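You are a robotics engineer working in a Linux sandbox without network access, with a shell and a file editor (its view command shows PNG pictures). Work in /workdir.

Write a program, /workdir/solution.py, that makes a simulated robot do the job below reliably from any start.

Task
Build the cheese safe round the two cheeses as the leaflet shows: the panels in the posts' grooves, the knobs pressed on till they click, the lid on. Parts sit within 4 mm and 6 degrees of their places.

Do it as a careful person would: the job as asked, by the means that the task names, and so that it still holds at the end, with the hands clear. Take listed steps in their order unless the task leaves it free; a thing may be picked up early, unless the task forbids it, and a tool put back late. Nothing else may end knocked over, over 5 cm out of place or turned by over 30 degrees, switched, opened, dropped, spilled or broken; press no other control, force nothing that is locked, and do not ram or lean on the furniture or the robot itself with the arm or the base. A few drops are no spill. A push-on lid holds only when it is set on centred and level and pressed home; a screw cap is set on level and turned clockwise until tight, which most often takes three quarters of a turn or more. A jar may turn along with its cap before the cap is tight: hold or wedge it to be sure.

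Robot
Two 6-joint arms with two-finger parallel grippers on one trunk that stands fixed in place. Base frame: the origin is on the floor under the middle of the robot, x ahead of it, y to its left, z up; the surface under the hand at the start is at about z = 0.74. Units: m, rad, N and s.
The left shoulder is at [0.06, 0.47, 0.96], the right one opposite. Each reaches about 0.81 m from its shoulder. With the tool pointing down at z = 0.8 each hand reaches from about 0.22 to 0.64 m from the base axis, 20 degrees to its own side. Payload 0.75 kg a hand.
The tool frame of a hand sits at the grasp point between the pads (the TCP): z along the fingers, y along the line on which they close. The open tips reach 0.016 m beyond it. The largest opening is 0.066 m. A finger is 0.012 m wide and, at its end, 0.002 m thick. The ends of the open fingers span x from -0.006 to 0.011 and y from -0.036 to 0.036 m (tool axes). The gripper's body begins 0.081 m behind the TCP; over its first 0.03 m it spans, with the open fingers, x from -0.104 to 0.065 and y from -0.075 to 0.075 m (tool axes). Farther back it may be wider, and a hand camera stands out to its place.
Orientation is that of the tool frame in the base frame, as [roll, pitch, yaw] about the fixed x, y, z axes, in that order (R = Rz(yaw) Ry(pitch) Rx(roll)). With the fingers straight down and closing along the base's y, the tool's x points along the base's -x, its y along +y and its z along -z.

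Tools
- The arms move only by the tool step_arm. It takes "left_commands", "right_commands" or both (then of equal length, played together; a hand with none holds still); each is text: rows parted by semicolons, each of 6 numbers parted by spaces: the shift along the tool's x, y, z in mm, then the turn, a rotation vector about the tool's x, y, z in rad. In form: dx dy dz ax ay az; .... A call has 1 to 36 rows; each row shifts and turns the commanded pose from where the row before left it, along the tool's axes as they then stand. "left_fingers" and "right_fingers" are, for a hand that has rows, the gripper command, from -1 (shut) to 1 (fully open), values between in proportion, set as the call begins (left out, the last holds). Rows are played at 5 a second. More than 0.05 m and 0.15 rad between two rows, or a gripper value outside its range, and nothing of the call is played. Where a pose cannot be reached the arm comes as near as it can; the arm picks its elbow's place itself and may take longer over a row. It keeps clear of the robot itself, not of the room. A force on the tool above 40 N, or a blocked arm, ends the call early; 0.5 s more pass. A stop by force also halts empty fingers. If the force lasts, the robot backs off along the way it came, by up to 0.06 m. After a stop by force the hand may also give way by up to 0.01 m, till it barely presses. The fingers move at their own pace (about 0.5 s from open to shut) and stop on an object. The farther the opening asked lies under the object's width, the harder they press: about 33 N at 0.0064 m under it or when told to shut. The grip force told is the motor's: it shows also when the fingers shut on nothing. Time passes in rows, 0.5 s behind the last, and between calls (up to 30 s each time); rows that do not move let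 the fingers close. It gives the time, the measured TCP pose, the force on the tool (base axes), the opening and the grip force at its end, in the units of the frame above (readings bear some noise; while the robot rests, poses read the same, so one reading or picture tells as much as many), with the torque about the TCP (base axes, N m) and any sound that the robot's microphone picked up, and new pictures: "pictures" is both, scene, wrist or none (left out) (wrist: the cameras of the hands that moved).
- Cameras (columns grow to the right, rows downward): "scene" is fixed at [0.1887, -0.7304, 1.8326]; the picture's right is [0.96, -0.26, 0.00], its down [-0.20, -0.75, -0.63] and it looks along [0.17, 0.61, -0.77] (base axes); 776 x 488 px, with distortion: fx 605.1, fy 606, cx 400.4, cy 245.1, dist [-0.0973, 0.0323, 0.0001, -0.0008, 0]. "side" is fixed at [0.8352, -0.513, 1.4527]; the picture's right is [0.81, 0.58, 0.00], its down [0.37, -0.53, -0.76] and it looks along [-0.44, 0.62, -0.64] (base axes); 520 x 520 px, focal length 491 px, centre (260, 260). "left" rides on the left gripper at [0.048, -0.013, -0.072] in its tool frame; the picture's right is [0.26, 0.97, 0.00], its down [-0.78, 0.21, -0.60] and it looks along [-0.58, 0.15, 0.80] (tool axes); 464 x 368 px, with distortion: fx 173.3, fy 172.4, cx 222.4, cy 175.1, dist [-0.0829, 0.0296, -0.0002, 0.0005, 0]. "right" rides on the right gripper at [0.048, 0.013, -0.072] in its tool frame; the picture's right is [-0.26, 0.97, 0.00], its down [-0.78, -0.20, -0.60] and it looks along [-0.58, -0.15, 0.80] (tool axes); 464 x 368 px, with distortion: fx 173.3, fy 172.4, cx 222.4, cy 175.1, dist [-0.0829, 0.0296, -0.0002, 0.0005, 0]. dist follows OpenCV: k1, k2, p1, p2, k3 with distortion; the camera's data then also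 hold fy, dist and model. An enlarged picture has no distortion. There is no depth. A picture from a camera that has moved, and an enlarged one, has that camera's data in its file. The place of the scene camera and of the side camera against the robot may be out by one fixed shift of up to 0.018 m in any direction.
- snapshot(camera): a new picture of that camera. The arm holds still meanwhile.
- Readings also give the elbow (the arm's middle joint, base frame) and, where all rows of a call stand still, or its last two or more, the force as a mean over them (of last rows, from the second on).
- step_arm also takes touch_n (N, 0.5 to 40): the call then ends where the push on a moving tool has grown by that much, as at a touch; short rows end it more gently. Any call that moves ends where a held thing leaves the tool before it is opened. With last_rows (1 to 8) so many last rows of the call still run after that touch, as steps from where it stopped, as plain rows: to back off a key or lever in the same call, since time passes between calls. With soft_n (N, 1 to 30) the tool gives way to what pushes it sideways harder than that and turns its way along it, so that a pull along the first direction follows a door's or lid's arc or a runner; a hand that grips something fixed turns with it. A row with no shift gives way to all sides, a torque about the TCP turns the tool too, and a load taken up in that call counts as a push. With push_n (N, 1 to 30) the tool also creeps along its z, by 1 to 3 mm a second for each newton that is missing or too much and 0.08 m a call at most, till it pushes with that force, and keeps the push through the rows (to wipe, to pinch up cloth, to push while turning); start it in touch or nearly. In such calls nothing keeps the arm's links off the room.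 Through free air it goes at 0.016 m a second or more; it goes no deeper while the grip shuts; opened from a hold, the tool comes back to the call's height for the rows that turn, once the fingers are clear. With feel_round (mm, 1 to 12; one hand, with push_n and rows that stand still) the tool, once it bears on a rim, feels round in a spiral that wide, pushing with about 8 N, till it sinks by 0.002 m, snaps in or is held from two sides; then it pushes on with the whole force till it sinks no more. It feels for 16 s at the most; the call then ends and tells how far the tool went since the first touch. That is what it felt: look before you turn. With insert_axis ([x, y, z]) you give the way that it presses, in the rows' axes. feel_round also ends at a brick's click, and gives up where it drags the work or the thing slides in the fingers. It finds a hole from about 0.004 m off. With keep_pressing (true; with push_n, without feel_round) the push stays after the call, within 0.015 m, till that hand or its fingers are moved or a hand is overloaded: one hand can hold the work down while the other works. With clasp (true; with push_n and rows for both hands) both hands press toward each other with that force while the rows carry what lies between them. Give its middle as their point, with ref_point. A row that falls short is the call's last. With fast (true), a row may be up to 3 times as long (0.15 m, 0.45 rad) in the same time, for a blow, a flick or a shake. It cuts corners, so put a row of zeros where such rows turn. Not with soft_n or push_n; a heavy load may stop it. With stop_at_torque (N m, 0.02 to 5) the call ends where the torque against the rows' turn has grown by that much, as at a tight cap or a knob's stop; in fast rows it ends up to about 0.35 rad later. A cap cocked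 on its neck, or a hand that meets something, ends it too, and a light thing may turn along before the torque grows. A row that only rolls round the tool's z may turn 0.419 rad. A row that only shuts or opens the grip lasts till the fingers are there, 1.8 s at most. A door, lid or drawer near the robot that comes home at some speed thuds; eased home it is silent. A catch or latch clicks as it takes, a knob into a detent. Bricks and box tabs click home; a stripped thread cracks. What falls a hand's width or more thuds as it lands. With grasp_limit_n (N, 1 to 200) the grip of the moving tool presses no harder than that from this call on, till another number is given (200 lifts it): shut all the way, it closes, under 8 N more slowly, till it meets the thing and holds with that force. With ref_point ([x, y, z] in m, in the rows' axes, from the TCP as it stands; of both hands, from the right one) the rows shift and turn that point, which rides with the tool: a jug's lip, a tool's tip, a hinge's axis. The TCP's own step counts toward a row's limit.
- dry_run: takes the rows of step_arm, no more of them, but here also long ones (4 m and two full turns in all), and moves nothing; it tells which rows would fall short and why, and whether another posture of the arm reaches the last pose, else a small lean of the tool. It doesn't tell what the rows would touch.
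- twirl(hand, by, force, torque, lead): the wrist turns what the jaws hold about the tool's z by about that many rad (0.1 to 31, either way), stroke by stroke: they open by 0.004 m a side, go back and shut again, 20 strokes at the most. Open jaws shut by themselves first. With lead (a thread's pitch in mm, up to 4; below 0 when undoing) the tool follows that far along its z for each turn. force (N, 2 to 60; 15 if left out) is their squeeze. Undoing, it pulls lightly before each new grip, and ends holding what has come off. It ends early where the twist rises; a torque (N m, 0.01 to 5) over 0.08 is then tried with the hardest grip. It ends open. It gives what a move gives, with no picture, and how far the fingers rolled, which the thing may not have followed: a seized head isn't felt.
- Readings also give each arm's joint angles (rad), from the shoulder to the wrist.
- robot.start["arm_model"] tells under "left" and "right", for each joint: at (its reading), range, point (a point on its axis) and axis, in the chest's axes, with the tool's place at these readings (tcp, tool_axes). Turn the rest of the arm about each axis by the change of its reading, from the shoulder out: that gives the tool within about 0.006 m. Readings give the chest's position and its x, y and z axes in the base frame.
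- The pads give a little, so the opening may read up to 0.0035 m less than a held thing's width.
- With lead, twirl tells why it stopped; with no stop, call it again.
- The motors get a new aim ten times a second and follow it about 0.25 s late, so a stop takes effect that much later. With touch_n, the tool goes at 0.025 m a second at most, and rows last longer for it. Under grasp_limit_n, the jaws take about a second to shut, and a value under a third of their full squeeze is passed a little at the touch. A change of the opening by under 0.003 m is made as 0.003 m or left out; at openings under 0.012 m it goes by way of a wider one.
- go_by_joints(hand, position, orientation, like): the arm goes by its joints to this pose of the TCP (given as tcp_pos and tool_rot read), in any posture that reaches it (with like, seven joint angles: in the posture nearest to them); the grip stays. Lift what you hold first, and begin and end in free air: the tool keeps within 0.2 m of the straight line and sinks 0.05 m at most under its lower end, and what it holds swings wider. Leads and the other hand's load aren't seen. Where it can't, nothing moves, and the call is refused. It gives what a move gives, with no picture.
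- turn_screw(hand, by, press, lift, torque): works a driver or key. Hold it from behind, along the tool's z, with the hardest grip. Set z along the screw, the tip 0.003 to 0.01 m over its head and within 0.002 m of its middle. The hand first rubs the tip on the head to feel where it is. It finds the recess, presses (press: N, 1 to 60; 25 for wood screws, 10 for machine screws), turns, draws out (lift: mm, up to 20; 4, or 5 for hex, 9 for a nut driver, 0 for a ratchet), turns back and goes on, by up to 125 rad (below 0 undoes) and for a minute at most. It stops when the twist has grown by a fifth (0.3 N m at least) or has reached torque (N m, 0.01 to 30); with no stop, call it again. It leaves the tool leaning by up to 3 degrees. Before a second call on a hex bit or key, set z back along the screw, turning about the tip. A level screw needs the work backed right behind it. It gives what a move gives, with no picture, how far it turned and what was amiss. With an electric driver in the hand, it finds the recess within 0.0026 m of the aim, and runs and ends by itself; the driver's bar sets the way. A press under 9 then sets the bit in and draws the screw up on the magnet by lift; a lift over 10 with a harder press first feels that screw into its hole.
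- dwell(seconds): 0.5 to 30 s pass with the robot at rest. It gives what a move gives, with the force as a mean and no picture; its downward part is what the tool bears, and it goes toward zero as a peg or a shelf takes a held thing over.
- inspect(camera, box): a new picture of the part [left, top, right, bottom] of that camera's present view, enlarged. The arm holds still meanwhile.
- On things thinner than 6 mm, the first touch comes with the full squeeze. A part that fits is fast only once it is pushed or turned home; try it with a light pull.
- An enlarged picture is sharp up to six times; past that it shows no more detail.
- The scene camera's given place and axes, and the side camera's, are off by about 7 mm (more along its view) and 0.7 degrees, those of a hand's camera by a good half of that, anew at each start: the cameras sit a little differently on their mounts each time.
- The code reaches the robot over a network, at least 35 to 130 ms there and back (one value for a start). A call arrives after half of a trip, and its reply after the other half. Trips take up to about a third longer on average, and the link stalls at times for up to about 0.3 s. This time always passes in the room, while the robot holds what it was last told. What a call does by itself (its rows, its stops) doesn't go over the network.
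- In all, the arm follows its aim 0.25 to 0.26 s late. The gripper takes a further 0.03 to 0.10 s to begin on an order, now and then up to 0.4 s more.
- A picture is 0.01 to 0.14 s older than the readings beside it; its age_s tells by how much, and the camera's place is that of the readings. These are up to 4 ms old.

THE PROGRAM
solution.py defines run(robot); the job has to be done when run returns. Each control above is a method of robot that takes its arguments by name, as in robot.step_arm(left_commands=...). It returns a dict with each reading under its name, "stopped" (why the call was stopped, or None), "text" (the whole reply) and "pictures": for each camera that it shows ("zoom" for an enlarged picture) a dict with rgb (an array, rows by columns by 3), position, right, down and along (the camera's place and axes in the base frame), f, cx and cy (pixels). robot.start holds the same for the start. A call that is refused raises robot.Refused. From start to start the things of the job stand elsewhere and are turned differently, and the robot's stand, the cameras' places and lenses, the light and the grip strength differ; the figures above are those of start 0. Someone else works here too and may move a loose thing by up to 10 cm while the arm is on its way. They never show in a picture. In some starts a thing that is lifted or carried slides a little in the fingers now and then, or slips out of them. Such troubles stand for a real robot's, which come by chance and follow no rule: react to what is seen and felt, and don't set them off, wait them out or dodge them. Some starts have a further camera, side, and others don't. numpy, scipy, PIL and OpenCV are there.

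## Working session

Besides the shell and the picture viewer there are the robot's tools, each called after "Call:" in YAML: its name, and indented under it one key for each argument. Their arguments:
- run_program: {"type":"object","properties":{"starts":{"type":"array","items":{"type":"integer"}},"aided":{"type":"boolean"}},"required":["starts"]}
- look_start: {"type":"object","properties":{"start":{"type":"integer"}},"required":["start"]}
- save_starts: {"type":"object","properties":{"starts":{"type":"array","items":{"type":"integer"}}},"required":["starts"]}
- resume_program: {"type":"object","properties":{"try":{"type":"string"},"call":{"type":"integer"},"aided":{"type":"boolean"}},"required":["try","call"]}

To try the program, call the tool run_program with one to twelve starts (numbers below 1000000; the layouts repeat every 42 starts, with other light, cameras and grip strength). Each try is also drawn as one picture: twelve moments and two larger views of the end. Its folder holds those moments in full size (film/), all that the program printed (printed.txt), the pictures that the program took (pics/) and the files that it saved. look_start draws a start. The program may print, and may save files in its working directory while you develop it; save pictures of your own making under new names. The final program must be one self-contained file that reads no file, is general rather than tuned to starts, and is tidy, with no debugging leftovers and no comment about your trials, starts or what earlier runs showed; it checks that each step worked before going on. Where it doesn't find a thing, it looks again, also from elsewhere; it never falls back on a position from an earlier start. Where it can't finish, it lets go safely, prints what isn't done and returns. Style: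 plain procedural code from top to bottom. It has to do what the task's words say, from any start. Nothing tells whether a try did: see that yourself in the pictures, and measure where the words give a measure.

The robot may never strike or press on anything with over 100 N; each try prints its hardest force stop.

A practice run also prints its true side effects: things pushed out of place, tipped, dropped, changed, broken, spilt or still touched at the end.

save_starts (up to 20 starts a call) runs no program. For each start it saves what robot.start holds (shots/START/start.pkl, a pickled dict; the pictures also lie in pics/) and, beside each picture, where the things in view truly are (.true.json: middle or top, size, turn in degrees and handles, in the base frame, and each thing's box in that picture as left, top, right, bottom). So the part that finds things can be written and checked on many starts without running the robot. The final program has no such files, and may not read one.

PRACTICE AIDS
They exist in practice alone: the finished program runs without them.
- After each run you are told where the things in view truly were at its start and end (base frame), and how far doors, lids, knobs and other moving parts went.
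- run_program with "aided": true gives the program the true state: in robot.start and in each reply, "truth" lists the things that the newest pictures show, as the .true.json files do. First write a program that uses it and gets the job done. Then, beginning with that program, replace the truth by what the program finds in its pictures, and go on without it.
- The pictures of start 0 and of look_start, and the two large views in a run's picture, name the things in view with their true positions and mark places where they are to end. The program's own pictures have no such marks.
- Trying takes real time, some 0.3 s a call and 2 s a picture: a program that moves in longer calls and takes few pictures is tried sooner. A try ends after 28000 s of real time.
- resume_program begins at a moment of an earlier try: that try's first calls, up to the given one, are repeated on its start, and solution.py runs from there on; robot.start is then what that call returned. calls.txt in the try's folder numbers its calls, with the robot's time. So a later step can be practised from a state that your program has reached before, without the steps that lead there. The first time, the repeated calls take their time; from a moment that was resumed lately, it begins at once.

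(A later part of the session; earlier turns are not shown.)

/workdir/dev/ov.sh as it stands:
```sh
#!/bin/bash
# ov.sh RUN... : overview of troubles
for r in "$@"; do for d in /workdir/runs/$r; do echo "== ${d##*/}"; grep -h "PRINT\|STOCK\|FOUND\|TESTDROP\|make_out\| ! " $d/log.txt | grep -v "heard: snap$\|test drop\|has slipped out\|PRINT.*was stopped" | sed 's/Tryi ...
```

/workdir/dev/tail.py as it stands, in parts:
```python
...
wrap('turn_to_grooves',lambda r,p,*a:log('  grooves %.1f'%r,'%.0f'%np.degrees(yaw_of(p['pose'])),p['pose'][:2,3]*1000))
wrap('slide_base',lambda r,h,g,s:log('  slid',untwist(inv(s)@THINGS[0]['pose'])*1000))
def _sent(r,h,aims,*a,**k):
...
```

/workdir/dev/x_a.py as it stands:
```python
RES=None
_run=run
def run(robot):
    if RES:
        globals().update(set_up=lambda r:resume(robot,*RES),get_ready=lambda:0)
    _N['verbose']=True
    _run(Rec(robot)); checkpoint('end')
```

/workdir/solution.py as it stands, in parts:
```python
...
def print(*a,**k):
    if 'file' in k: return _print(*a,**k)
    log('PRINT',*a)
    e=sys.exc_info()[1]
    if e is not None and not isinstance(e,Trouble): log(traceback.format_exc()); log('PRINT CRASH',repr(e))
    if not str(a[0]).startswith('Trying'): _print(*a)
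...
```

```bash
cd /workdir && sed -i "s/wrap('slide_base',lambda r,h,g,s:log('  slid',untwist(inv(s)@THINGS\[0\]\['pose'\])\*1000))/wrap('slide',lambda r,h,t,g,s:log('  slid',untwist(inv(s)@root_thing(t)['pose'])*1000))/" dev/tail.py && cat dev/build.py && cat dev/tail.py
```

```text
import glob,sys
src='\n\n'.join(open(f).read().rstrip()+'\n' for f in sorted(glob.glob('/workdir/dev/src/[0-9]*.py')))
open('/workdir/dev/sol.py','w').write(src)
if len(sys.argv)>1 and sys.argv[1]!='final': src+='\n\n'+open('/workdir/dev/tail.py').read()+'\n'+open('/workdir/dev/'+sys.argv[1]).read()
open('/workdir/solution.py','w').write(src)
print(len(src.splitlines()),'lines')
# ======== development tail (not part of the final program)
import pickle, time, sys, copy, os, traceback
np.set_printoptions(linewidth=200,suppress=True,precision=1)
_LOG=open('log.txt','a'); _DUMP=open('dump.pkl','ab'); _N=dict(call=0,pic=0,t0=time.time(),truth={},depth=0)
def log(*a): print('%4d %4.0f'%(_N['call'],LINK.get('reply',{}).get('t',0)),*a,file=_LOG,flush=True)
def dump(tag,**kw): pickle.dump(dict(tag=tag,call=_N['call'],**kw),_DUMP); _DUMP.flush()
def slim(p):
    if p is None: return None
    return dict(name=p['name'],id=p.get('id'),lens=p['lens'],pose=p['pose'],q=p['q'],robot=[T for s,T in p['robot']])
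class Rec:
    def __init__(s,r): s._r=r; s.start=r.start; s.Refused=r.Refused
    def __getattr__(s,n):
        f=getattr(s._r,n)
        def g(**kw):
            try: r=f(**kw)
            except s.Refused as e: log('   ! refused',n,str(e)[:300]); raise
            _N['call']+=1
            if n=='step_arm':
                for h in HANDS:
                    if h+'_commands' in kw: _N['last']=(h,r)
            if r.get('truth'): _N['truth']=r['truth']
            extra=[l for l in r['text'].split('\n') if l and not l.startswith(('t:','left_','right_','chest','left joints','right joints','stops so far'))] if n not in('snapshot','inspect') else []
            if r.get('stopped') or extra: log('   !',n,r.get('stopped'),'|',' / '.join(extra)[:400])
            return r
        return g
def wrap(name,after=None,before=None):
    f=globals()[name]
    def g(*a,**k):
        if before: before(*a,**k)
        r=f(*a,**k)
        if after: after(r,*a,**k)
        return r
    globals()[name]=g
def _pic(p,*a,**k):
    if p is None: return
    _N['pic']+=1; p['id']=_N['call']; cv2.imwrite('p%04d.png'%p['id'],p['rgb'][:,:,::-1],[cv2.IMWRITE_PNG_COMPRESSION,1]); dump('pic',pic=slim(p),truth=_N['truth'],things=copy.deepcopy(THINGS),width={h:ARM[h]['width'] for h in HANDS})
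wrap('take_picture',_pic)
_KIND={id(v):k for k,v in SHAPE.items()}
def _fit(R,bodies,pictures,others,widths,gauge=None):
    for (items,frame,spread),r in zip(bodies,R):
        dump('fit',items=[(_KIND[id(s)],T) for s,T in items],pics=[slim(p) for p in pictures],frame=frame,spread=spread,others=[(_KIND[id(s)],T) for s,T in others],widths=widths,gauge=gauge,res=r)
        if _N.get('verbose'): log('      fit',_KIND[id(items[0][0])],len(items),[p['id'] for p in pictures],'m%.2f s%.2f c%.2f n%d'%(r['match'],r['share'],r['colour'],r['count']),untwist(inv(frame)@r['motion']@frame)*1000)
wrap('fit_bodies',_fit)
def state(): return copy.deepcopy(dict(ARM=ARM,CAMERA=CAMERA,THINGS=THINGS,ROOM=ROOM,LINK={k:v for k,v in LINK.items() if k not in('robot','reply')}))
def checkpoint(tag=''): pickle.dump(state(),open('ck%d.pkl'%_N['call'],'wb')); log('=====',tag,'cpu %.0f wall %.0f'%(time.process_time(),time.time()-_N['t0']))
def resume(robot,folder,call):
    st=pickle.load(open('/workdir/runs/%s/ck%d.pkl'%(folder,call),'rb')); _N['call']=call
    for k in('ARM','CAMERA','ROOM','LINK'): globals()[k].update(st[k])
    THINGS[:]=st['THINGS']; LINK['robot']=Rec(robot); LINK['reply']=robot.start
def _err(h,T): return untwist(inv(T)@tool_at(h))*1000
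def _gr(g): return 'tilt %.0f'%np.degrees(np.arccos(-g[2,2]))
wrap('solve_calibration',lambda r,h,s,*a:log('cal',h,len(s),'misfit %.1f'%r[1]) if len(s)>10 else 0)
wrap('base_sighting',lambda r,n,*a:r is None and log('no sight',n))
wrap('find_group',lambda r,things,*a:log('   find',things[0]['kind'],'%.2f'%r,things[0]['pose'][:3,3]*1000,'%.1f'%np.degrees(yaw_of(things[0]['pose']))))
wrap('settle',lambda r,h,T,*a,**k:log('    settle',_err(h,T)))
wrap('lower',lambda r,h,T,*a,**k:log('    lower %.1f'%(r*1000),_err(h,T),'F',np.array(LINK['reply'][h+'_contact_force'])))
wrap('approach',None,lambda h,t,g:log('  approach',h,t['kind'],t['pose'][:3,3]*1000,_gr(g)))
wrap('close_on',lambda r,h,t:log('  closed %.1f'%(ARM[h]['width']*1000),LINK['reply'][h+'_gripper_force']))
wrap('measure_grip',lambda r,h,p:log('    grip moved %.1f w %.1f'%(r*1000,ARM[h]['width']*1000)))
wrap('set_into',None,lambda h,*s:(log('  set_into',h),checkpoint('set')))
wrap('set_down',None,lambda h,T:log('  set_down',h,T[:3,3]*1000))
wrap('check_seat',lambda r,h,t,s:log('  seated',t['kind'],untwist(inv(THINGS[0]['pose']@s)@t['pose'])*1000))
wrap('turn_to_grooves',lambda r,p,*a:log('  grooves %.1f'%r,'%.0f'%np.degrees(yaw_of(p['pose'])),p['pose'][:2,3]*1000))
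wrap('slide',lambda r,h,t,g,s:log('  slid',untwist(inv(s)@root_thing(t)['pose'])*1000))
def _sent(r,h,aims,*a,**k):
    rp=LINK['reply']; dump('step',hand=h,q=ARM[h]['q'],aim=ARM[h]['aim'],F=rp[h+'_contact_force'],M=rp[h+'_wrist_torque'],w=ARM[h]['width'],t=rp['t'])
    if _N.get('press'): log('      step',tool_at(h)[:3,3]*1000,'F',np.array(rp[h+'_contact_force']),'w %.1f'%(ARM[h]['width']*1000))
wrap('send',_sent)
wrap('press_home',lambda r,h,*a:(_N.update(press=0),log('  pressed',LINK['heard'])),lambda *a:_N.update(press=1))
wrap('take_stock',lambda r,*a:r and log('  STOCK moved',[(t['kind'],t['pose'][:3,3]*1000) for t in r]))
wrap('recover',None,lambda *a:checkpoint('recover'))
wrap('find_again',lambda r,t:log('  FOUND',t['kind'],middle_of(t)*1000,'lean %.0f'%np.degrees(lean_of(t['pose'])),'askew',t['askew'],'on',t['on'] and t['on']['kind'],'TRUE',_true(t)),lambda t:log('  find_again',t['kind']))
def _true(t):
    c=[e for e in _N['truth'] or [] if ('small hard' if t['kind']=='cheese' else t['kind']) in e['name']]
    if not c: return None
    e=min(c,key=lambda e:norm(e['centre']-middle_of(t))); return (np.array(e['centre'])*1000).tolist(),e.get('tilt')
wrap('make_out',lambda r,t,p:log('  make_out',r,p*1000,_true(t)),lambda t,p:dump('make_out',state=state(),index=[k for k,x in enumerate(THINGS) if x is t][0],point=p))
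def test_drops(wanted):
    rnd=np.random.default_rng(int(os.getcwd().split('start')[-1])+int(os.getcwd().split('/')[-1][:3])*1000); plain=follow
    def dropping(hand,path,learn=True,**o):
        t=ARM[hand]['held']
        if t and sys._getframe(1).f_code.co_name=='travel' and wanted.get(t['kind'],0)>0 and not t.get('tested') and len(path)>6:
            wanted[t['kind']]-=1; t['tested']=True; k=int(rnd.integers(3,len(path)-1)); w=ARM[hand]['width']
            plain(hand,path[:k],False); log('  TESTDROP',t['kind'],t['pose'][:3,3]*1000)
            plain(hand,path[k:k+2],False,fingers=size_of(t,'opening')); rest(hand,2); rest(hand,3,fingers=0.0); ARM[hand]['stopped']='test drop'
            return False
        return plain(hand,path,learn,**o)
    globals()['follow']=dropping
wrap('put_away',None,lambda h:log('  put_away',h))
_print=print
def print(*a,**k):
    if 'file' in k: return _print(*a,**k)
    log('PRINT',*a)
    e=sys.exc_info()[1]
    if e is not None and not isinstance(e,Trouble): log(traceback.format_exc()); log('PRINT CRASH',repr(e))
    if not str(a[0]).startswith('Trying'): _print(*a)
wrap('hand_over',None,lambda h,t,g,m:log('  hand_over',m[:3,3]*1000,_gr(g)))
wrap('fetch',None,lambda k:checkpoint(k))
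def guarded(f):
    def run(robot):
        try: f(robot)
        except Exception as e: log(traceback.format_exc()); print('EXC',repr(e)[:200])
        checkpoint('end')
    return run
```

```bash
cd /workdir && cat >> dev/build.py <<'E'
import os,runpy,tempfile
os.chdir(tempfile.mkdtemp()); g=runpy.run_path('/workdir/solution.py'); assert 'run' in g
import ast,builtins
tree=ast.parse(src); known=set(g)|set(dir(builtins))
for node in ast.walk(tree):
    if isinstance(node,ast.Name) and not isinstance(node.ctx,ast.Load): known.add(node.id)
    elif isinstance(node,ast.arg): known.add(node.arg)
    elif isinstance(node,ast.FunctionDef): known.add(node.name)
    elif isinstance(node,ast.ExceptHandler): known.add(node.name)
import symtable
def walk(t):
    for s in t.get_symbols():
        if s.is_global() and s.is_referenced() and s.get_name() not in g and not hasattr(builtins,s.get_name()): print('UNDEFINED',s.get_name(),'in',t.get_name())
    for c in t.get_children(): walk(c)
walk(symtable.symtable(src,'solution.py','exec')); print('imports ok')
E
python dev/build.py x_a.py && rm -rf runs/021_*
```

```text
2453 lines
UNDEFINED x in top
UNDEFINED y in top
UNDEFINED a in top
UNDEFINED turn in top
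UNDEFINED k in top
UNDEFINED v in top
imports ok
```

```bash
cd /workdir && sed -i "s/if s.is_global() and/if t.get_name()!='top' and s.is_global() and/" dev/build.py && python dev/build.py x_a.py
```

```text
2453 lines
imports ok
```

Call:
run_program:
  starts: [2,4,7,11,12,13,14,15]
  aided: true

```text
start 2: the program ran to its end; ended at 1253 s after 942 calls; force stops 0; side effects: none; picture: runs/022_start2/film.png
truly, at the start (base frame, m): cheese safe base middle [0.494, 0.146, 0.754], turned -80.0 degrees; grooved corner post middle [0.332, 0.519, 0.823], turned -84.0 degrees; grooved corner post middle [0.338, 0.463, 0.823], turned -174.0 degrees; grooved corner post middle [0.344, 0.407, 0.823], turned -174.0 degrees; grooved corner post middle [0.35, 0.352, 0.823], turned 6.0 degrees; gauze panel middle [0.332, -0.078, 0.802], turned -90.0 degrees; gauze panel middle [0.374, -0.078, 0.802], turned -90.0 degrees; gauze panel middle [0.416, -0.078, 0.802], turned -90.0 degrees; gauze panel middle [0.458, -0.078, 0.802], turned -90.0 degrees; small clay saucer middle [0.377, 0.639, 0.75], turned -161.0 degrees; small hard cheese middle [0.425, -0.257, 0.762], turned -100.0 degrees; small clay saucer middle [0.502, 0.639, 0.75], turned -176.0 degrees; small hard cheese middle [0.501, -0.3, 0.762], turned -16.0 degrees; top frame middle [0.562, 0.388, 0.746], turned 4.0 degrees; green safe lid middle [0.586, -0.077, 0.758], turned -7.0 degrees; red corner knob middle [0.338, 0.164, 0.751], turned -149.0 degrees
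truly, at the end (base frame, m): cheese safe base middle [0.506, 0.375, 0.754], turned -71.0 degrees; grooved corner post middle [0.56, 0.483, 0.829], turned -161.0 degrees; grooved corner post middle [0.614, 0.322, 0.829], turned 109.0 degrees; grooved corner post middle [0.399, 0.428, 0.829], turned -71.0 degrees; grooved corner post middle [0.454, 0.267, 0.829], turned 19.0 degrees; gauze panel middle [0.479, 0.456, 0.825], turned 19.0 degrees; gauze panel middle [0.534, 0.294, 0.825], turned 19.0 degrees; gauze panel middle [0.448, -0.015, 0.835], turned 179.0 degrees; gauze panel middle [0.462, -0.078, 0.802], turned -90.0 degrees; small clay saucer middle [0.467, 0.394, 0.76], turned 108.0 degrees; small hard cheese middle [0.468, 0.397, 0.777], turned -91.0 degrees; small clay saucer middle [0.546, 0.357, 0.76], turned 158.0 degrees; small hard cheese middle [0.546, 0.356, 0.777], turned 15.0 degrees; top frame middle [0.465, 0.61, 0.746], turned 10.0 degrees; green safe lid middle [0.586, -0.077, 0.758], turned -7.0 degrees; red corner knob middle [0.459, 0.142, 0.751], turned -149.0 degrees
Giving up: the panel is not seen in the hand.
Not done: 2 of 4 panels not in place; 1 of 1 frames not in place; 4 of 4 knobs not in place; 1 of 1 lids not in place.

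start 4: the program ran to its end; ended at 1713 s after 1471 calls; force stops 1, the hardest at 40 N; side effects: none; picture: runs/022_start4/film.png
truly, at the start (base frame, m): cheese safe base middle [0.485, 0.172, 0.754], turned -91.0 degrees; grooved corner post middle [0.347, 0.518, 0.823], turned -80.0 degrees; grooved corner post middle [0.356, 0.463, 0.823], turned -170.0 degrees; grooved corner post middle [0.366, 0.408, 0.823], turned -170.0 degrees; grooved corner post middle [0.375, 0.353, 0.823], turned 10.0 degrees; gauze panel middle [0.32, -0.122, 0.802], turned -88.0 degrees; gauze panel middle [0.362, -0.121, 0.802], turned -88.0 degrees; gauze panel middle [0.404, -0.119, 0.802], turned -88.0 degrees; gauze panel middle [0.446, -0.117, 0.802], turned -88.0 degrees; small clay saucer middle [0.351, 0.67, 0.75], turned 25.0 degrees; small hard cheese middle [0.439, 0.026, 0.762], turned -4.0 degrees; small clay saucer middle [0.529, 0.57, 0.75], turned 94.0 degrees; small hard cheese middle [0.42, -0.378, 0.762], turned 129.0 degrees; top frame middle [0.556, 0.403, 0.746], turned -88.0 degrees; green safe lid middle [0.633, -0.197, 0.758], turned -1.0 degrees; red corner knob middle [0.33, 0.273, 0.751], turned -97.0 degrees
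truly, at the end (base frame, m): cheese safe base middle [0.503, 0.444, 0.754], turned -81.0 degrees; grooved corner post middle [0.573, 0.542, 0.829], turned -171.0 degrees; grooved corner post middle [0.6, 0.374, 0.829], turned 99.0 degrees; grooved corner post middle [0.405, 0.514, 0.829], turned -81.0 degrees; grooved corner post middle [0.433, 0.346, 0.829], turned 9.0 degrees; gauze panel middle [0.489, 0.528, 0.825], turned 10.0 degrees; gauze panel middle [0.516, 0.36, 0.825], turned 9.0 degrees; gauze panel middle [0.587, 0.459, 0.825], turned -81.0 degrees; gauze panel middle [0.419, 0.431, 0.825], turned -81.0 degrees; small clay saucer middle [0.469, 0.468, 0.76], turned -16.0 degrees; small hard cheese middle [0.54, 0.42, 0.777], turned 77.0 degrees; small clay saucer middle [0.537, 0.418, 0.76], turned 47.0 degrees; small hard cheese middle [0.467, 0.47, 0.777], turned 147.0 degrees; top frame middle [0.504, 0.444, 0.89], turned -81.0 degrees; green safe lid middle [0.503, 0.444, 0.907], turned 9.0 degrees; red corner knob middle [0.405, 0.514, 0.907], turned -57.0 degrees
The cheese safe is built.

start 7: the program ran to its end; ended at 2138 s after 1668 calls; force stops 5, the hardest at 41 N; side effects: none; picture: runs/022_start7/film.png
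truly, at the start (base frame, m): cheese safe base middle [0.494, 0.181, 0.754], turned -98.0 degrees; grooved corner post middle [0.367, 0.541, 0.823], turned -84.0 degrees; grooved corner post middle [0.373, 0.486, 0.823], turned -174.0 degrees; grooved corner post middle [0.379, 0.43, 0.823], turned -174.0 degrees; grooved corner post middle [0.385, 0.375, 0.823], turned 6.0 degrees; gauze panel middle [0.321, -0.038, 0.802], turned -92.0 degrees; gauze panel middle [0.363, -0.04, 0.802], turned -92.0 degrees; gauze panel middle [0.405, -0.041, 0.802], turned -92.0 degrees; gauze panel middle [0.447, -0.043, 0.802], turned -92.0 degrees; small clay saucer middle [0.354, 0.659, 0.75], turned 4.0 degrees; small hard cheese middle [0.621, -0.156, 0.762], turned 55.0 degrees; small clay saucer middle [0.47, 0.688, 0.75], turned 135.0 degrees; small hard cheese middle [0.466, -0.315, 0.762], turned -65.0 degrees; top frame middle [0.538, 0.459, 0.746], turned -92.0 degrees; green safe lid middle [0.58, -0.028, 0.758], turned -90.0 degrees; red corner knob middle [0.297, 0.221, 0.751], turned -92.0 degrees
truly, at the end (base frame, m): cheese safe base middle [0.527, 0.364, 0.754], turned -84.0 degrees; grooved corner post middle [0.62, 0.289, 0.829], turned 95.0 degrees; grooved corner post middle [0.603, 0.457, 0.829], turned -174.0 degrees; grooved corner post middle [0.434, 0.44, 0.829], turned -84.0 degrees; grooved corner post middle [0.451, 0.271, 0.829], turned 6.0 degrees; gauze panel middle [0.518, 0.449, 0.825], turned 6.0 degrees; gauze panel middle [0.535, 0.28, 0.826], turned 6.0 degrees; gauze panel middle [0.443, 0.356, 0.825], turned -84.0 degrees; gauze panel middle [0.612, 0.374, 0.825], turned -84.0 degrees; small clay saucer middle [0.495, 0.392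, 0.76], turned -83.0 degrees; small hard cheese middle [0.561, 0.337, 0.777], turned 92.0 degrees; small clay saucer middle [0.56, 0.336, 0.76], turned 94.0 degrees; small hard cheese middle [0.495, 0.392, 0.777], turned -47.0 degrees; top frame middle [0.527, 0.365, 0.89], turned -84.0 degrees; green safe lid middle [0.58, -0.028, 0.758], turned -90.0 degrees; red corner knob middle [0.434, 0.44, 0.907], turned -56.0 degrees
Giving up: the lid is not where it was.
Not done: 1 of 1 lids not in place; 2 knobs have not clicked.

start 11: the program ran to its end; ended at 1898 s after 1553 calls; force stops 2, the hardest at 40 N; side effects: none; picture: runs/022_start11/film.png
truly, at the start (base frame, m): cheese safe base middle [0.492, 0.036, 0.754], turned -81.0 degrees; grooved corner post middle [0.331, 0.415, 0.823], turned -88.0 degrees; grooved corner post middle [0.333, 0.359, 0.823], turned -178.0 degrees; grooved corner post middle [0.334, 0.303, 0.823], turned -178.0 degrees; grooved corner post middle [0.336, 0.247, 0.823], turned 2.0 degrees; gauze panel middle [0.33, -0.221, 0.802], turned -90.0 degrees; gauze panel middle [0.372, -0.221, 0.802], turned -90.0 degrees; gauze panel middle [0.414, -0.221, 0.802], turned -90.0 degrees; gauze panel middle [0.456, -0.222, 0.802], turned -90.0 degrees; small clay saucer middle [0.576, 0.478, 0.75], turned -11.0 degrees; small hard cheese middle [0.347, -0.45, 0.762], turned -174.0 degrees; small clay saucer middle [0.45, 0.472, 0.75], turned 167.0 degrees; small hard cheese middle [0.625, -0.345, 0.762], turned 71.0 degrees; top frame middle [0.526, 0.277, 0.746], turned -95.0 degrees; green safe lid middle [0.574, -0.174, 0.758], turned -88.0 degrees; red corner knob middle [0.336, 0.162, 0.751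], turned -128.0 degrees
truly, at the end (base frame, m): cheese safe base middle [0.487, 0.247, 0.754], turned -89.0 degrees; grooved corner post middle [0.571, 0.334, 0.829], turned -179.0 degrees; grooved corner post middle [0.573, 0.164, 0.829], turned 91.0 degrees; grooved corner post middle [0.401, 0.33, 0.829], turned -89.0 degrees; grooved corner post middle [0.403, 0.161, 0.829], turned 1.0 degrees; gauze panel middle [0.572, 0.249, 0.825], turned 91.0 degrees; gauze panel middle [0.402, 0.246, 0.825], turned -89.0 degrees; gauze panel middle [0.488, 0.162, 0.825], turned 1.0 degrees; gauze panel middle [0.485, 0.332, 0.825], turned 1.0 degrees; small clay saucer middle [0.517, 0.216, 0.76], turned -1.0 degrees; small hard cheese middle [0.519, 0.217, 0.777], turned -1.0 degrees; small clay saucer middle [0.456, 0.277, 0.76], turned 117.0 degrees; small hard cheese middle [0.456, 0.278, 0.777], turned 161.0 degrees; top frame middle [0.487, 0.247, 0.89], turned -89.0 degrees; green safe lid middle [0.486, 0.248, 0.907], turned -89.0 degrees; red corner knob middle [0.573, 0.164, 0.907], turned 83.0 degrees
The cheese safe is built.

start 12: the program ran to its end; ended at 1708 s after 1389 calls; force stops 0; side effects: none; picture: runs/022_start12/film.png
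truly, at the start (base frame, m): cheese safe base middle [0.495, 0.095, 0.754], turned 87.0 degrees; grooved corner post middle [0.28, 0.438, 0.823], turned -88.0 degrees; grooved corner post middle [0.281, 0.382, 0.823], turned -178.0 degrees; grooved corner post middle [0.283, 0.326, 0.823], turned -178.0 degrees; grooved corner post middle [0.285, 0.27, 0.823], turned 2.0 degrees; gauze panel middle [0.285, -0.14, 0.802], turned -85.0 degrees; gauze panel middle [0.327, -0.137, 0.802], turned -85.0 degrees; gauze panel middle [0.369, -0.133, 0.802], turned -85.0 degrees; gauze panel middle [0.41, -0.13, 0.802], turned -85.0 degrees; small clay saucer middle [0.316, 0.559, 0.75], turned 106.0 degrees; small hard cheese middle [0.508, -0.247, 0.762], turned -68.0 degrees; small clay saucer middle [0.543, 0.526, 0.75], turned 24.0 degrees; small hard cheese middle [0.404, -0.281, 0.762], turned 97.0 degrees; top frame middle [0.502, 0.326, 0.746], turned -175.0 degrees; green safe lid middle [0.539, -0.12, 0.758], turned -87.0 degrees; red corner knob middle [0.35, 0.176, 0.751], turned 34.0 degrees
truly, at the end (base frame, m): cheese safe base middle [0.467, 0.28, 0.754], turned 92.0 degrees; grooved corner post middle [0.555, 0.199, 0.829], turned 92.0 degrees; grooved corner post middle [0.548, 0.369, 0.829], turned -178.0 degrees; grooved corner post middle [0.378, 0.361, 0.829], turned -87.0 degrees; grooved corner post middle [0.385, 0.191, 0.829], turned 2.0 degrees; gauze panel middle [0.463, 0.365, 0.825], turned 3.0 degrees; gauze panel middle [0.469, 0.195, 0.825], turned 2.0 degrees; gauze panel middle [0.552, 0.284, 0.825], turned -87.0 degrees; gauze panel middle [0.382, 0.276, 0.825], turned -87.0 degrees; small hard cheese middle [0.5, 0.251, 0.777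], turned -115.0 degrees; small clay saucer middle [0.498, 0.251, 0.76], turned 12.0 degrees; top frame middle [0.467, 0.281, 0.89], turned -178.0 degrees; green safe lid middle [0.468, 0.28, 0.907], turned -87.0 degrees; red corner knob middle [0.555, 0.199, 0.907], turned -73.0 degrees; red corner knob middle [0.385, 0.191, 0.907], turned -178.0 degrees; red corner knob middle [0.548, 0.369, 0.907], turned 84.0 degrees
The cheese safe is built.

start 13: the program ran to its end; ended at 1526 s after 1198 calls; force stops 0; side effects: none; picture: runs/022_start13/film.png
truly, at the start (base frame, m): cheese safe base middle [0.487, 0.106, 0.754], turned -90.0 degrees; grooved corner post middle [0.368, 0.444, 0.823], turned -95.0 degrees; grooved corner post middle [0.363, 0.388, 0.823], turned 175.0 degrees; grooved corner post middle [0.358, 0.332, 0.823], turned 175.0 degrees; grooved corner post middle [0.353, 0.276, 0.823], turned -5.0 degrees; gauze panel middle [0.329, -0.119, 0.802], turned -91.0 degrees; gauze panel middle [0.371, -0.12, 0.802], turned -91.0 degrees; gauze panel middle [0.413, -0.121, 0.802], turned -91.0 degrees; gauze panel middle [0.455, -0.121, 0.802], turned -91.0 degrees; small clay saucer middle [0.444, 0.622, 0.75], turned 122.0 degrees; small hard cheese middle [0.51, -0.298, 0.762], turned -170.0 degrees; small clay saucer middle [0.65, 0.547, 0.75], turned 91.0 degrees; small hard cheese middle [0.426, -0.393, 0.762], turned 124.0 degrees; top frame middle [0.537, 0.338, 0.746], turned -91.0 degrees; green safe lid middle [0.586, -0.146, 0.758], turned -87.0 degrees; red corner knob middle [0.353, 0.134, 0.751], turned 127.0 degrees
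truly, at the end (base frame, m): cheese safe base middle [0.502, 0.354, 0.754], turned -95.0 degrees; grooved corner post middle [0.578, 0.262, 0.829], turned 86.0 degrees; grooved corner post middle [0.594, 0.431, 0.829], turned 175.0 degrees; grooved corner post middle [0.424, 0.447, 0.829], turned -95.0 degrees; grooved corner post middle [0.41, 0.277, 0.829], turned -5.0 degrees; gauze panel middle [0.509, 0.439, 0.825], turned -5.0 degrees; gauze panel middle [0.417, 0.363, 0.825], turned -95.0 degrees; gauze panel middle [0.586, 0.346, 0.825], turned -95.0 degrees; gauze panel middle [0.494, 0.269, 0.825], turned -5.0 degrees; small clay saucer middle [0.528, 0.32, 0.76], turned 83.0 degrees; small hard cheese middle [0.53, 0.32, 0.777], turned -105.0 degrees; small clay saucer middle [0.474, 0.388, 0.76], turned 136.0 degrees; small hard cheese middle [0.475, 0.388, 0.777], turned -132.0 degrees; top frame middle [0.46, 0.585, 0.746], turned -95.0 degrees; green safe lid middle [0.586, -0.146, 0.758], turned -87.0 degrees; red corner knob middle [0.353, 0.134, 0.751], turned 127.0 degrees
Giving up: the panel cannot be set in with this grip.
Not done: 1 of 4 panels not in place; 1 of 1 frames not in place; 4 of 4 knobs not in place; 1 of 1 lids not in place.

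start 14: the program ran to its end; ended at 939 s after 876 calls; force stops 0; side effects: none; picture: runs/022_start14/film.png
truly, at the start (base frame, m): cheese safe base middle [0.498, 0.003, 0.754], turned -91.0 degrees; grooved corner post middle [0.334, 0.363, 0.823], turned -92.0 degrees; grooved corner post middle [0.332, 0.307, 0.823], turned 178.0 degrees; grooved corner post middle [0.33, 0.251, 0.823], turned 178.0 degrees; grooved corner post middle [0.328, 0.196, 0.823], turned -2.0 degrees; gauze panel middle [0.324, -0.222, 0.802], turned -94.0 degrees; gauze panel middle [0.366, -0.225, 0.802], turned -94.0 degrees; gauze panel middle [0.408, -0.228, 0.802], turned -94.0 degrees; gauze panel middle [0.45, -0.231, 0.802], turned -94.0 degrees; small clay saucer middle [0.424, 0.543, 0.75], turned 3.0 degrees; small hard cheese middle [0.604, -0.446, 0.762], turned -116.0 degrees; small clay saucer middle [0.537, 0.461, 0.75], turned 119.0 degrees; small hard cheese middle [0.405, -0.406, 0.762], turned 40.0 degrees; top frame middle [0.545, 0.246, 0.746], turned 5.0 degrees; green safe lid middle [0.587, -0.252, 0.758], turned -112.0 degrees; red corner knob middle [0.35, 0.049, 0.751], turned 99.0 degrees
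truly, at the end (base frame, m): cheese safe base middle [0.499, 0.002, 0.754], turned -91.0 degrees; grooved corner post middle [0.334, 0.363, 0.823], turned -92.0 degrees; grooved corner post middle [0.332, 0.307, 0.823], turned 178.0 degrees; grooved corner post middle [0.33, 0.251, 0.823], turned 178.0 degrees; grooved corner post middle [0.328, 0.196, 0.823], turned -2.0 degrees; gauze panel middle [0.324, -0.222, 0.802], turned -94.0 degrees; gauze panel middle [0.366, -0.225, 0.802], turned -94.0 degrees; gauze panel middle [0.408, -0.228, 0.802], turned -94.0 degrees; gauze panel middle [0.45, -0.231, 0.802], turned -94.0 degrees; small clay saucer middle [0.544, 0.249, 0.75], turned -81.0 degrees; small hard cheese middle [0.604, -0.446, 0.762], turned -116.0 degrees; small clay saucer middle [0.466, -0.033, 0.763], turned 118.0 degrees; small hard cheese middle [0.405, -0.406, 0.762], turned 40.0 degrees; top frame middle [0.545, 0.246, 0.746], turned 5.0 degrees; green safe lid middle [0.587, -0.252, 0.758], turned -112.0 degrees; red corner knob middle [0.35, 0.049, 0.751], turned 99.0 degrees
Giving up: the saucer does not go into its place.
Not done: 1 of 2 saucers not in place; 2 of 2 cheeses not in place; 4 of 4 posts not in place; 4 of 4 panels not in place; 1 of 1 frames not in place; 4 of 4 knobs not in place; 1 of 1 lids not in place.

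start 15: the program ran to its end; ended at 1956 s after 1544 calls; force stops 0; side effects: none; picture: runs/022_start15/film.png
truly, at the start (base frame, m): cheese safe base middle [0.489, 0.056, 0.754], turned -91.0 degrees; grooved corner post middle [0.367, 0.377, 0.823], turned -88.0 degrees; grooved corner post middle [0.369, 0.321, 0.823], turned -178.0 degrees; grooved corner post middle [0.371, 0.265, 0.823], turned -178.0 degrees; grooved corner post middle [0.373, 0.21, 0.823], turned 2.0 degrees; gauze panel middle [0.309, -0.177, 0.802], turned -87.0 degrees; gauze panel middle [0.35, -0.175, 0.802], turned -87.0 degrees; gauze panel middle [0.392, -0.173, 0.802], turned -87.0 degrees; gauze panel middle [0.434, -0.171, 0.802], turned -87.0 degrees; small clay saucer middle [0.368, 0.532, 0.75], turned -162.0 degrees; small hard cheese middle [0.412, -0.402, 0.762], turned 87.0 degrees; small clay saucer middle [0.624, 0.487, 0.75], turned 127.0 degrees; small hard cheese middle [0.532, -0.298, 0.762], turned 30.0 degrees; top frame middle [0.525, 0.286, 0.746], turned -89.0 degrees; green safe lid middle [0.688, -0.255, 0.758], turned -5.0 degrees; red corner knob middle [0.623, -0.011, 0.751], turned 159.0 degrees
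truly, at the end (base frame, m): cheese safe base middle [0.515, 0.37, 0.754], turned -75.0 degrees; grooved corner post middle [0.62, 0.311, 0.829], turned 105.0 degrees; grooved corner post middle [0.41, 0.429, 0.829], turned -75.0 degrees; grooved corner post middle [0.456, 0.265, 0.829], turned 15.0 degrees; gauze panel middle [0.597, 0.393, 0.825], turned -75.0 degrees; gauze panel middle [0.432, 0.347, 0.825], turned -75.0 degrees; gauze panel middle [0.537, 0.288, 0.825], turned 16.0 degrees; gauze panel middle [0.493, 0.452, 0.825], turned 16.0 degrees; small clay saucer middle [0.477, 0.392, 0.76], turned 123.0 degrees; small hard cheese middle [0.475, 0.392, 0.777], turned 175.0 degrees; small clay saucer middle [0.551, 0.348, 0.76], turned 150.0 degrees; small hard cheese middle [0.554, 0.348, 0.777], turned 15.0 degrees; top frame middle [0.515, 0.369, 0.89], turned -74.0 degrees; green safe lid middle [0.515, 0.369, 0.907], turned 16.0 degrees; red corner knob middle [0.619, 0.311, 0.907], turned -115.0 degrees; red corner knob middle [0.456, 0.265, 0.907], turned 8.0 degrees
The cheese safe is built.
```

```bash
cd /workdir && W=130 N=22 bash dev/ov.sh '022_*'
```

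```text
== 022_start11
 130 268 STOCK moved [('saucer', array([556.8, 396.4, 739.8]))]
 130 268 PRINT the saucer has moved.
1418 1736 ! step_arm stopped in row 2 (left hand): the force on the tool passed its limit at 40 N (the readings are from after the
1553 1898 PRINT The cheese safe is built.
== 022_start12
1389 1708 PRINT The cheese safe is built.
== 022_start13
 132 269 STOCK moved [('lid', array([527.8, -49.9, 736. ]))]
 132 269 PRINT the lid has moved.
 287 447 PRINT the base has moved.
 323 519 STOCK moved [('lid', array([ 582.7, -149.4, 735.6]))]
 323 519 PRINT the lid has moved.
 420 649 ! step_arm stopped in row 11 (left hand): the held thing left the tool
 426 655 STOCK moved [('knob', array([441.6, 175.9, 739.3]))]
 448 689 make_out True [418.2 125.6 762.8] ([422.0, 129.0, 762.0], 0)
 448 689 FOUND cheese [418.2 125.4 762.5] lean 1 askew False on None TRUE ([422.0, 129.0, 762.0], 0)
1134 1482 PRINT the panel does not sit right.
1158 1499 PRINT no free way for the left arm.
1168 1506 PRINT the panel cannot be set in with this grip.
1193 1513 PRINT Giving up: the panel cannot be set in with this grip.
1194 1513 ! step_arm stopped in row 1 (left hand): the force on the tool changed by as much as was asked
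1198 1526 PRINT Not done: 1 of 4 panels not in place; 1 of 1 frames not in place; 4 of 4 knobs not in place; 1 of 1 lids not in pl
== 022_start14
 256 389 PRINT the saucer does not go into its place.
 861 914 PRINT Giving up: the saucer does not go into its place.
 876 939 PRINT Not done: 1 of 2 saucers not in place; 2 of 2 cheeses not in place; 4 of 4 posts not in place; 4 of 4 panels not in
== 022_start15
 354 556 STOCK moved [('knob', array([365.2, -18.2, 739.2]))]
 354 556 PRINT the knob has moved.
1054 1389 PRINT the panel_rack is not where it was.
1071 1420 FOUND panel_rack [ 355.5 -180.2 753.5] lean 0 askew False on None TRUE None
1463 1854 PRINT the lid is not seen in the hand.
1544 1956 PRINT The cheese safe is built.
== 022_start2
 821 1123 PRINT the panel is not seen in the hand.
 884 1193 PRINT the base is not where it was.
 893 1211 PRINT the panel is not seen in the hand.
 933 1234 PRINT Giving up: the panel is not seen in the hand.
 938 1237 ! step_arm stopped in row 5 (left hand): the force on the tool changed by as much as was asked
 942 1253 PRINT Not done: 2 of 4 panels not in place; 1 of 1 frames not in place; 4 of 4 knobs not in place; 1 of 1 lids not in pl
== 022_start4
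1093 1318 STOCK moved [('knob', array([448.8, 125.3, 738.9]))]
1093 1318 PRINT the knob has moved.
1358 1575 ! step_arm stopped in row 2 (left hand): the force on the tool passed its limit at 40 N (the readings are from after the
1471 1713 PRINT The cheese safe is built.
== 022_start7
1228 1537 ! step_arm stopped in row 2 (left hand): the force on the tool passed its limit at 40 N (the readings are from after the
1375 1696 ! step_arm stopped in row 2 (left hand): the force on the tool passed its limit at 41 N (the readings are from after the
1399 1720 ! step_arm stopped in row 2 (left hand): the force on the tool passed its limit at 40 N (the readings are from after the
1420 1737 PRINT the lid is not where it was.
1437 1763 make_out True [602.9 -42.2 800.8] ([580.0, -28.0, 758.0], 0)
1437 1763 FOUND lid [604.1 -11.1 755.7] lean 2 askew False on None TRUE ([580.0, -28.0, 758.0], 0)
1454 1792 PRINT the lid is not where it was.
1471 1818 make_out True [614.8 -28.8 792.6] ([580.0, -28.0, 758.0], 0)
1471 1818 FOUND lid [604.5 -10.5 755.8] lean 2 askew False on None TRUE ([580.0, -28.0, 758.0], 0)
1490 1847 PRINT the lid is not where it was.
1507 1874 make_out True [610.3 -12.1 807.5] ([580.0, -28.0, 758.0], 0)
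1507 1874 FOUND lid [604.4 -11.5 755.7] lean 2 askew False on None TRUE ([580.0, -28.0, 758.0], 0)
1522 1900 PRINT the lid is not where it was.
1539 1926 make_out True [603.4 -12.4 741.4] ([580.0, -28.0, 758.0], 0)
1539 1926 FOUND lid [603.9 -10.6 755.7] lean 1 askew False on None TRUE ([580.0, -28.0, 758.0], 0)
1555 1954 PRINT the lid is not where it was.
1572 1980 make_out True [605.9 -24.1 809.1] ([580.0, -28.0, 758.0], 0)
1572 1980 FOUND lid [604.5 -10.6 755.5] lean 2 askew False on None TRUE ([580.0, -28.0, 758.0], 0)
1589 2009 PRINT the lid is not where it was.
1603 2036 PRINT the right arm did not arrive.
1617 2045 make_out True [603.2 -9.5 757.6] ([580.0, -28.0, 758.0], 0)
1617 2045 FOUND lid [604.4 -10.8 755.6] lean 1 askew False on None TRUE ([580.0, -28.0, 758.0], 0)
```

```bash
cd /workdir && cat dev/lg.sh; W=150 bash dev/lg.sh 022_start14 0 300 | head -90
```

```text
#!/bin/bash
# lg.sh RUN fromcall tocall [v]
awk -v a=${2:-0} -v b=${3:-99999} '($1+0>=a && $1+0<=b && $1 ~ /^[0-9]+$/) || /Error|Trouble:|Refused/' /workdir/runs/$1/log.txt | if [ -z "$4" ]; then grep -v '  fit \|  settle\| find '; else cat; fi | cut -c1-${W:-190} | sed 's/  */ /g'
 45 92 no sight left
 53 105 no sight left
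 59 121 no sight right
 79 156 no sight right
 124 247 ===== saucer cpu 39 wall 197
 124 247 approach left saucer [531.6 462.1 739.4] tilt 17
 136 275 lower 0.0 [-0.7 -0.1 0.1 2.4 -3.5 -2.2] F [-10.3 -0.4 4.4]
 138 277 closed 2.9 26.9
 143 280 grip moved 2.3 w 2.9
 143 280 set_into left
 143 280 ===== set cpu 41 wall 217
 148 288 grip moved 3.9 w 2.9
 156 294 grip moved 2.1 w 2.9
 163 301 lower 4.4 [-2. -2.3 -4.3 6.7 -5.5 5.1] F [-12. 13.6 5. ]
 169 304 grip moved 2.8 w 2.9
 177 313 lower 0.0 [-0.2 -2.5 -2.3 8.6 -1.2 1.5] F [ 3.4 -2. 7.2]
 185 318 seated saucer [ 0.2 -1.7 0. 0. -0. -0. ]
 185 318 ===== saucer cpu 45 wall 258
 185 318 approach left saucer [418.4 540.8 739.2] tilt 17
 201 336 lower 0.0 [-0.6 0.2 -0.5 -0.8 1.8 -3.5] F [ 2.2 -1.3 4.4]
 203 338 closed 2.8 27.2
 208 341 grip moved 3.7 w 2.7
 208 341 set_into left
 208 341 ===== set cpu 46 wall 275
 213 351 grip moved 3.2 w 2.8
 219 354 grip moved 0.8 w 2.7
 225 362 lower 4.7 [ -0.8 3.4 -3.9 -10. -5.7 2.1] F [-8.9 13.7 6.6]
 233 366 grip moved 0.8 w 2.7
 241 375 lower 4.3 [ 0.2 1.9 -4. -2.4 2.5 -4.6] F [-1.3 2.6 6.5]
 249 380 grip moved 0.8 w 2.7
 255 387 lower 4.9 [-0.8 2.5 -4.5 -6.6 -3.7 6. ] F [ 3.3 -3.3 6.6]
 256 389 PRINT Trying again: the saucer does not go into its place.
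 256 389 ===== recover cpu 50 wall 332
 261 390 set_into left
 261 390 ===== set cpu 50 wall 337
 266 392 grip moved 1.2 w 2.7
 276 400 grip moved 0.8 w 2.7
 284 409 lower 4.6 [ 0.4 2.5 -3.9 -2.5 1.3 -1.3] F [-7. 8.2 7.8]
 291 413 grip moved 1.1 w 2.7
 295 418 lower 5.0 [ -1.4 3.3 -4.1 -11.1 -1.5 0.1] F [-2.7 2.1 5.4]
```

```bash
cd /workdir && W=150 bash dev/lg.sh 022_start14 0 125 v | grep -v " fit " | head -40; W=150 bash dev/lg.sh 022_start14 205 226 v; cat dev/sf.py | head -40
```

```text
 45 92 no sight left
 53 105 no sight left
 59 121 no sight right
 79 156 no sight right
 124 247 find frame 0.74 [537.2 243.8 740.6] 5.3
 124 247 find lid 0.67 [ 577.5 -255. 739.7] 67.7
 124 247 find panel_rack 0.30 [ 378. -228.2 740.6] 85.9
 124 247 find post_rack 0.21 [322.7 277. 740. ] -91.8
 124 247 find saucer 0.48 [531.6 462.1 739.4] -0.0
 124 247 find saucer 0.40 [418.4 540.8 739.2] -0.0
 124 247 find cheese 0.62 [ 395.7 -407.9 741.1] 0.0
 124 247 find cheese 0.61 [ 594.3 -448.4 740.3] -0.0
 124 247 find knob 0.69 [339.1 -11.5 739.7] 0.0
 124 247 find knob 0.67 [342.4 46.4 739.9] 0.0
 124 247 find knob 0.66 [337. 116.7 740. ] -0.0
 124 247 find knob 0.60 [347.2 -86.5 739.5] -0.0
 124 247 ===== saucer cpu 39 wall 197
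 124 247 approach left saucer [531.6 462.1 739.4] tilt 17
 208 341 fit saucer 1 [206, 207, 208] m0.76 s0.80 c0.97 n482 [-2.9 -1.5 0. 4.6 -2.1 9.8]
 208 341 grip moved 3.7 w 2.7
 208 341 set_into left
 208 341 ===== set cpu 46 wall 275
 213 351 fit saucer 1 [211, 212, 213] m0.86 s0.87 c0.92 n536 [ 2.6 1. -0.1 14.9 9.2 -7.2]
 213 351 grip moved 3.2 w 2.8
 214 351 fit base 2 [211, 212, 213, 214] m0.65 s0.66 c0.62 n1429 [ 0.6 1.5 -0.7 0.1 -0. -1.4]
 214 351 fit saucer 1 [211, 212, 213, 214] m0.85 s0.86 c0.94 n671 [-0.2 0.5 1.5 -8.3 1.3 0.7]
 215 354 settle [ 0.6 -0.4 0.3 3.9 0.5 -1.6]
 219 354 fit saucer 1 [217, 218, 219] m0.87 s0.88 c0.92 n526 [ 0.2 -0.1 -0.7 8.6 -2.7 -1.8]
 219 354 grip moved 0.8 w 2.7
 220 354 fit base 2 [217, 218, 219, 220] m0.68 s0.72 c0.67 n1311 [ 0.4 0.2 -0.6 -0.1 -0.2 -0. ]
 220 354 fit saucer 1 [217, 218, 219, 220] m0.85 s0.86 c0.93 n653 [-0.1 0.3 0.7 -0.3 1. -3.5]
 223 359 settle [ 0.4 -0.2 0.2 0.2 -0.6 -7. ]
 225 362 lower 4.7 [ -0.8 3.4 -3.9 -10. -5.7 2.1] F [-8.9 13.7 6.6]
# usage: sf.py RUN call[:k] ... -> overlay of fits that ended at these calls
from ld import *
D=load(sys.argv[1]); ck(sys.argv[1]); ims=[]; opt=[a for a in sys.argv[2:] if a[0]=='-']
for a in sys.argv[2:]:
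    if a[0]=='-': continue
    if a[0]=='p':
        e=[e for e in D if e['tag']=='pic' and e['pic']['id']==int(a[1:])][0]; p=full(e['pic'],e['dir']); im=overlay(p,[] if '-r' in opt else shapes_of(e['things']),sc=464/p['rgb'].shape[1]*(1.4 if '-b' in opt else 1)); cv2.putText(im,a,(3,14),0,.5,(255,0,255)); ims.append(im); continue
    c,*k=a.split(':'); F=[e for e in D if e['tag']=='fit' and e['call']==int(c)]; e=F[int(k[0]) if k else 0]
    for p in e['pics']:
        p=full(p,e['dir']); it=[(SHAPE[k],e['res']['motion']@T) for k,T in e['items']]; ot=[(SHAPE[k],T) for k,T in e['others']]
        im=overlay(p,[] if '-r' in opt else it,ot,sc=464/p['rgb'].shape[1]*(1.4 if '-b' in opt else 1)); cv2.putText(im,str(p['id']),(3,14),0,.5,(255,0,255)); ims.append(im)
montage(ims,min(len(ims),3 if '-b' in opt else 4),'m1.png')
```

```bash
cd /workdir/dev && python sf.py 022_start14 220:0 -b && python - <<'E'
import cv2
print(cv2.imread('/workdir/dev/m1.png').shape)
E
```

```text
(1300, 1950, 3)
```

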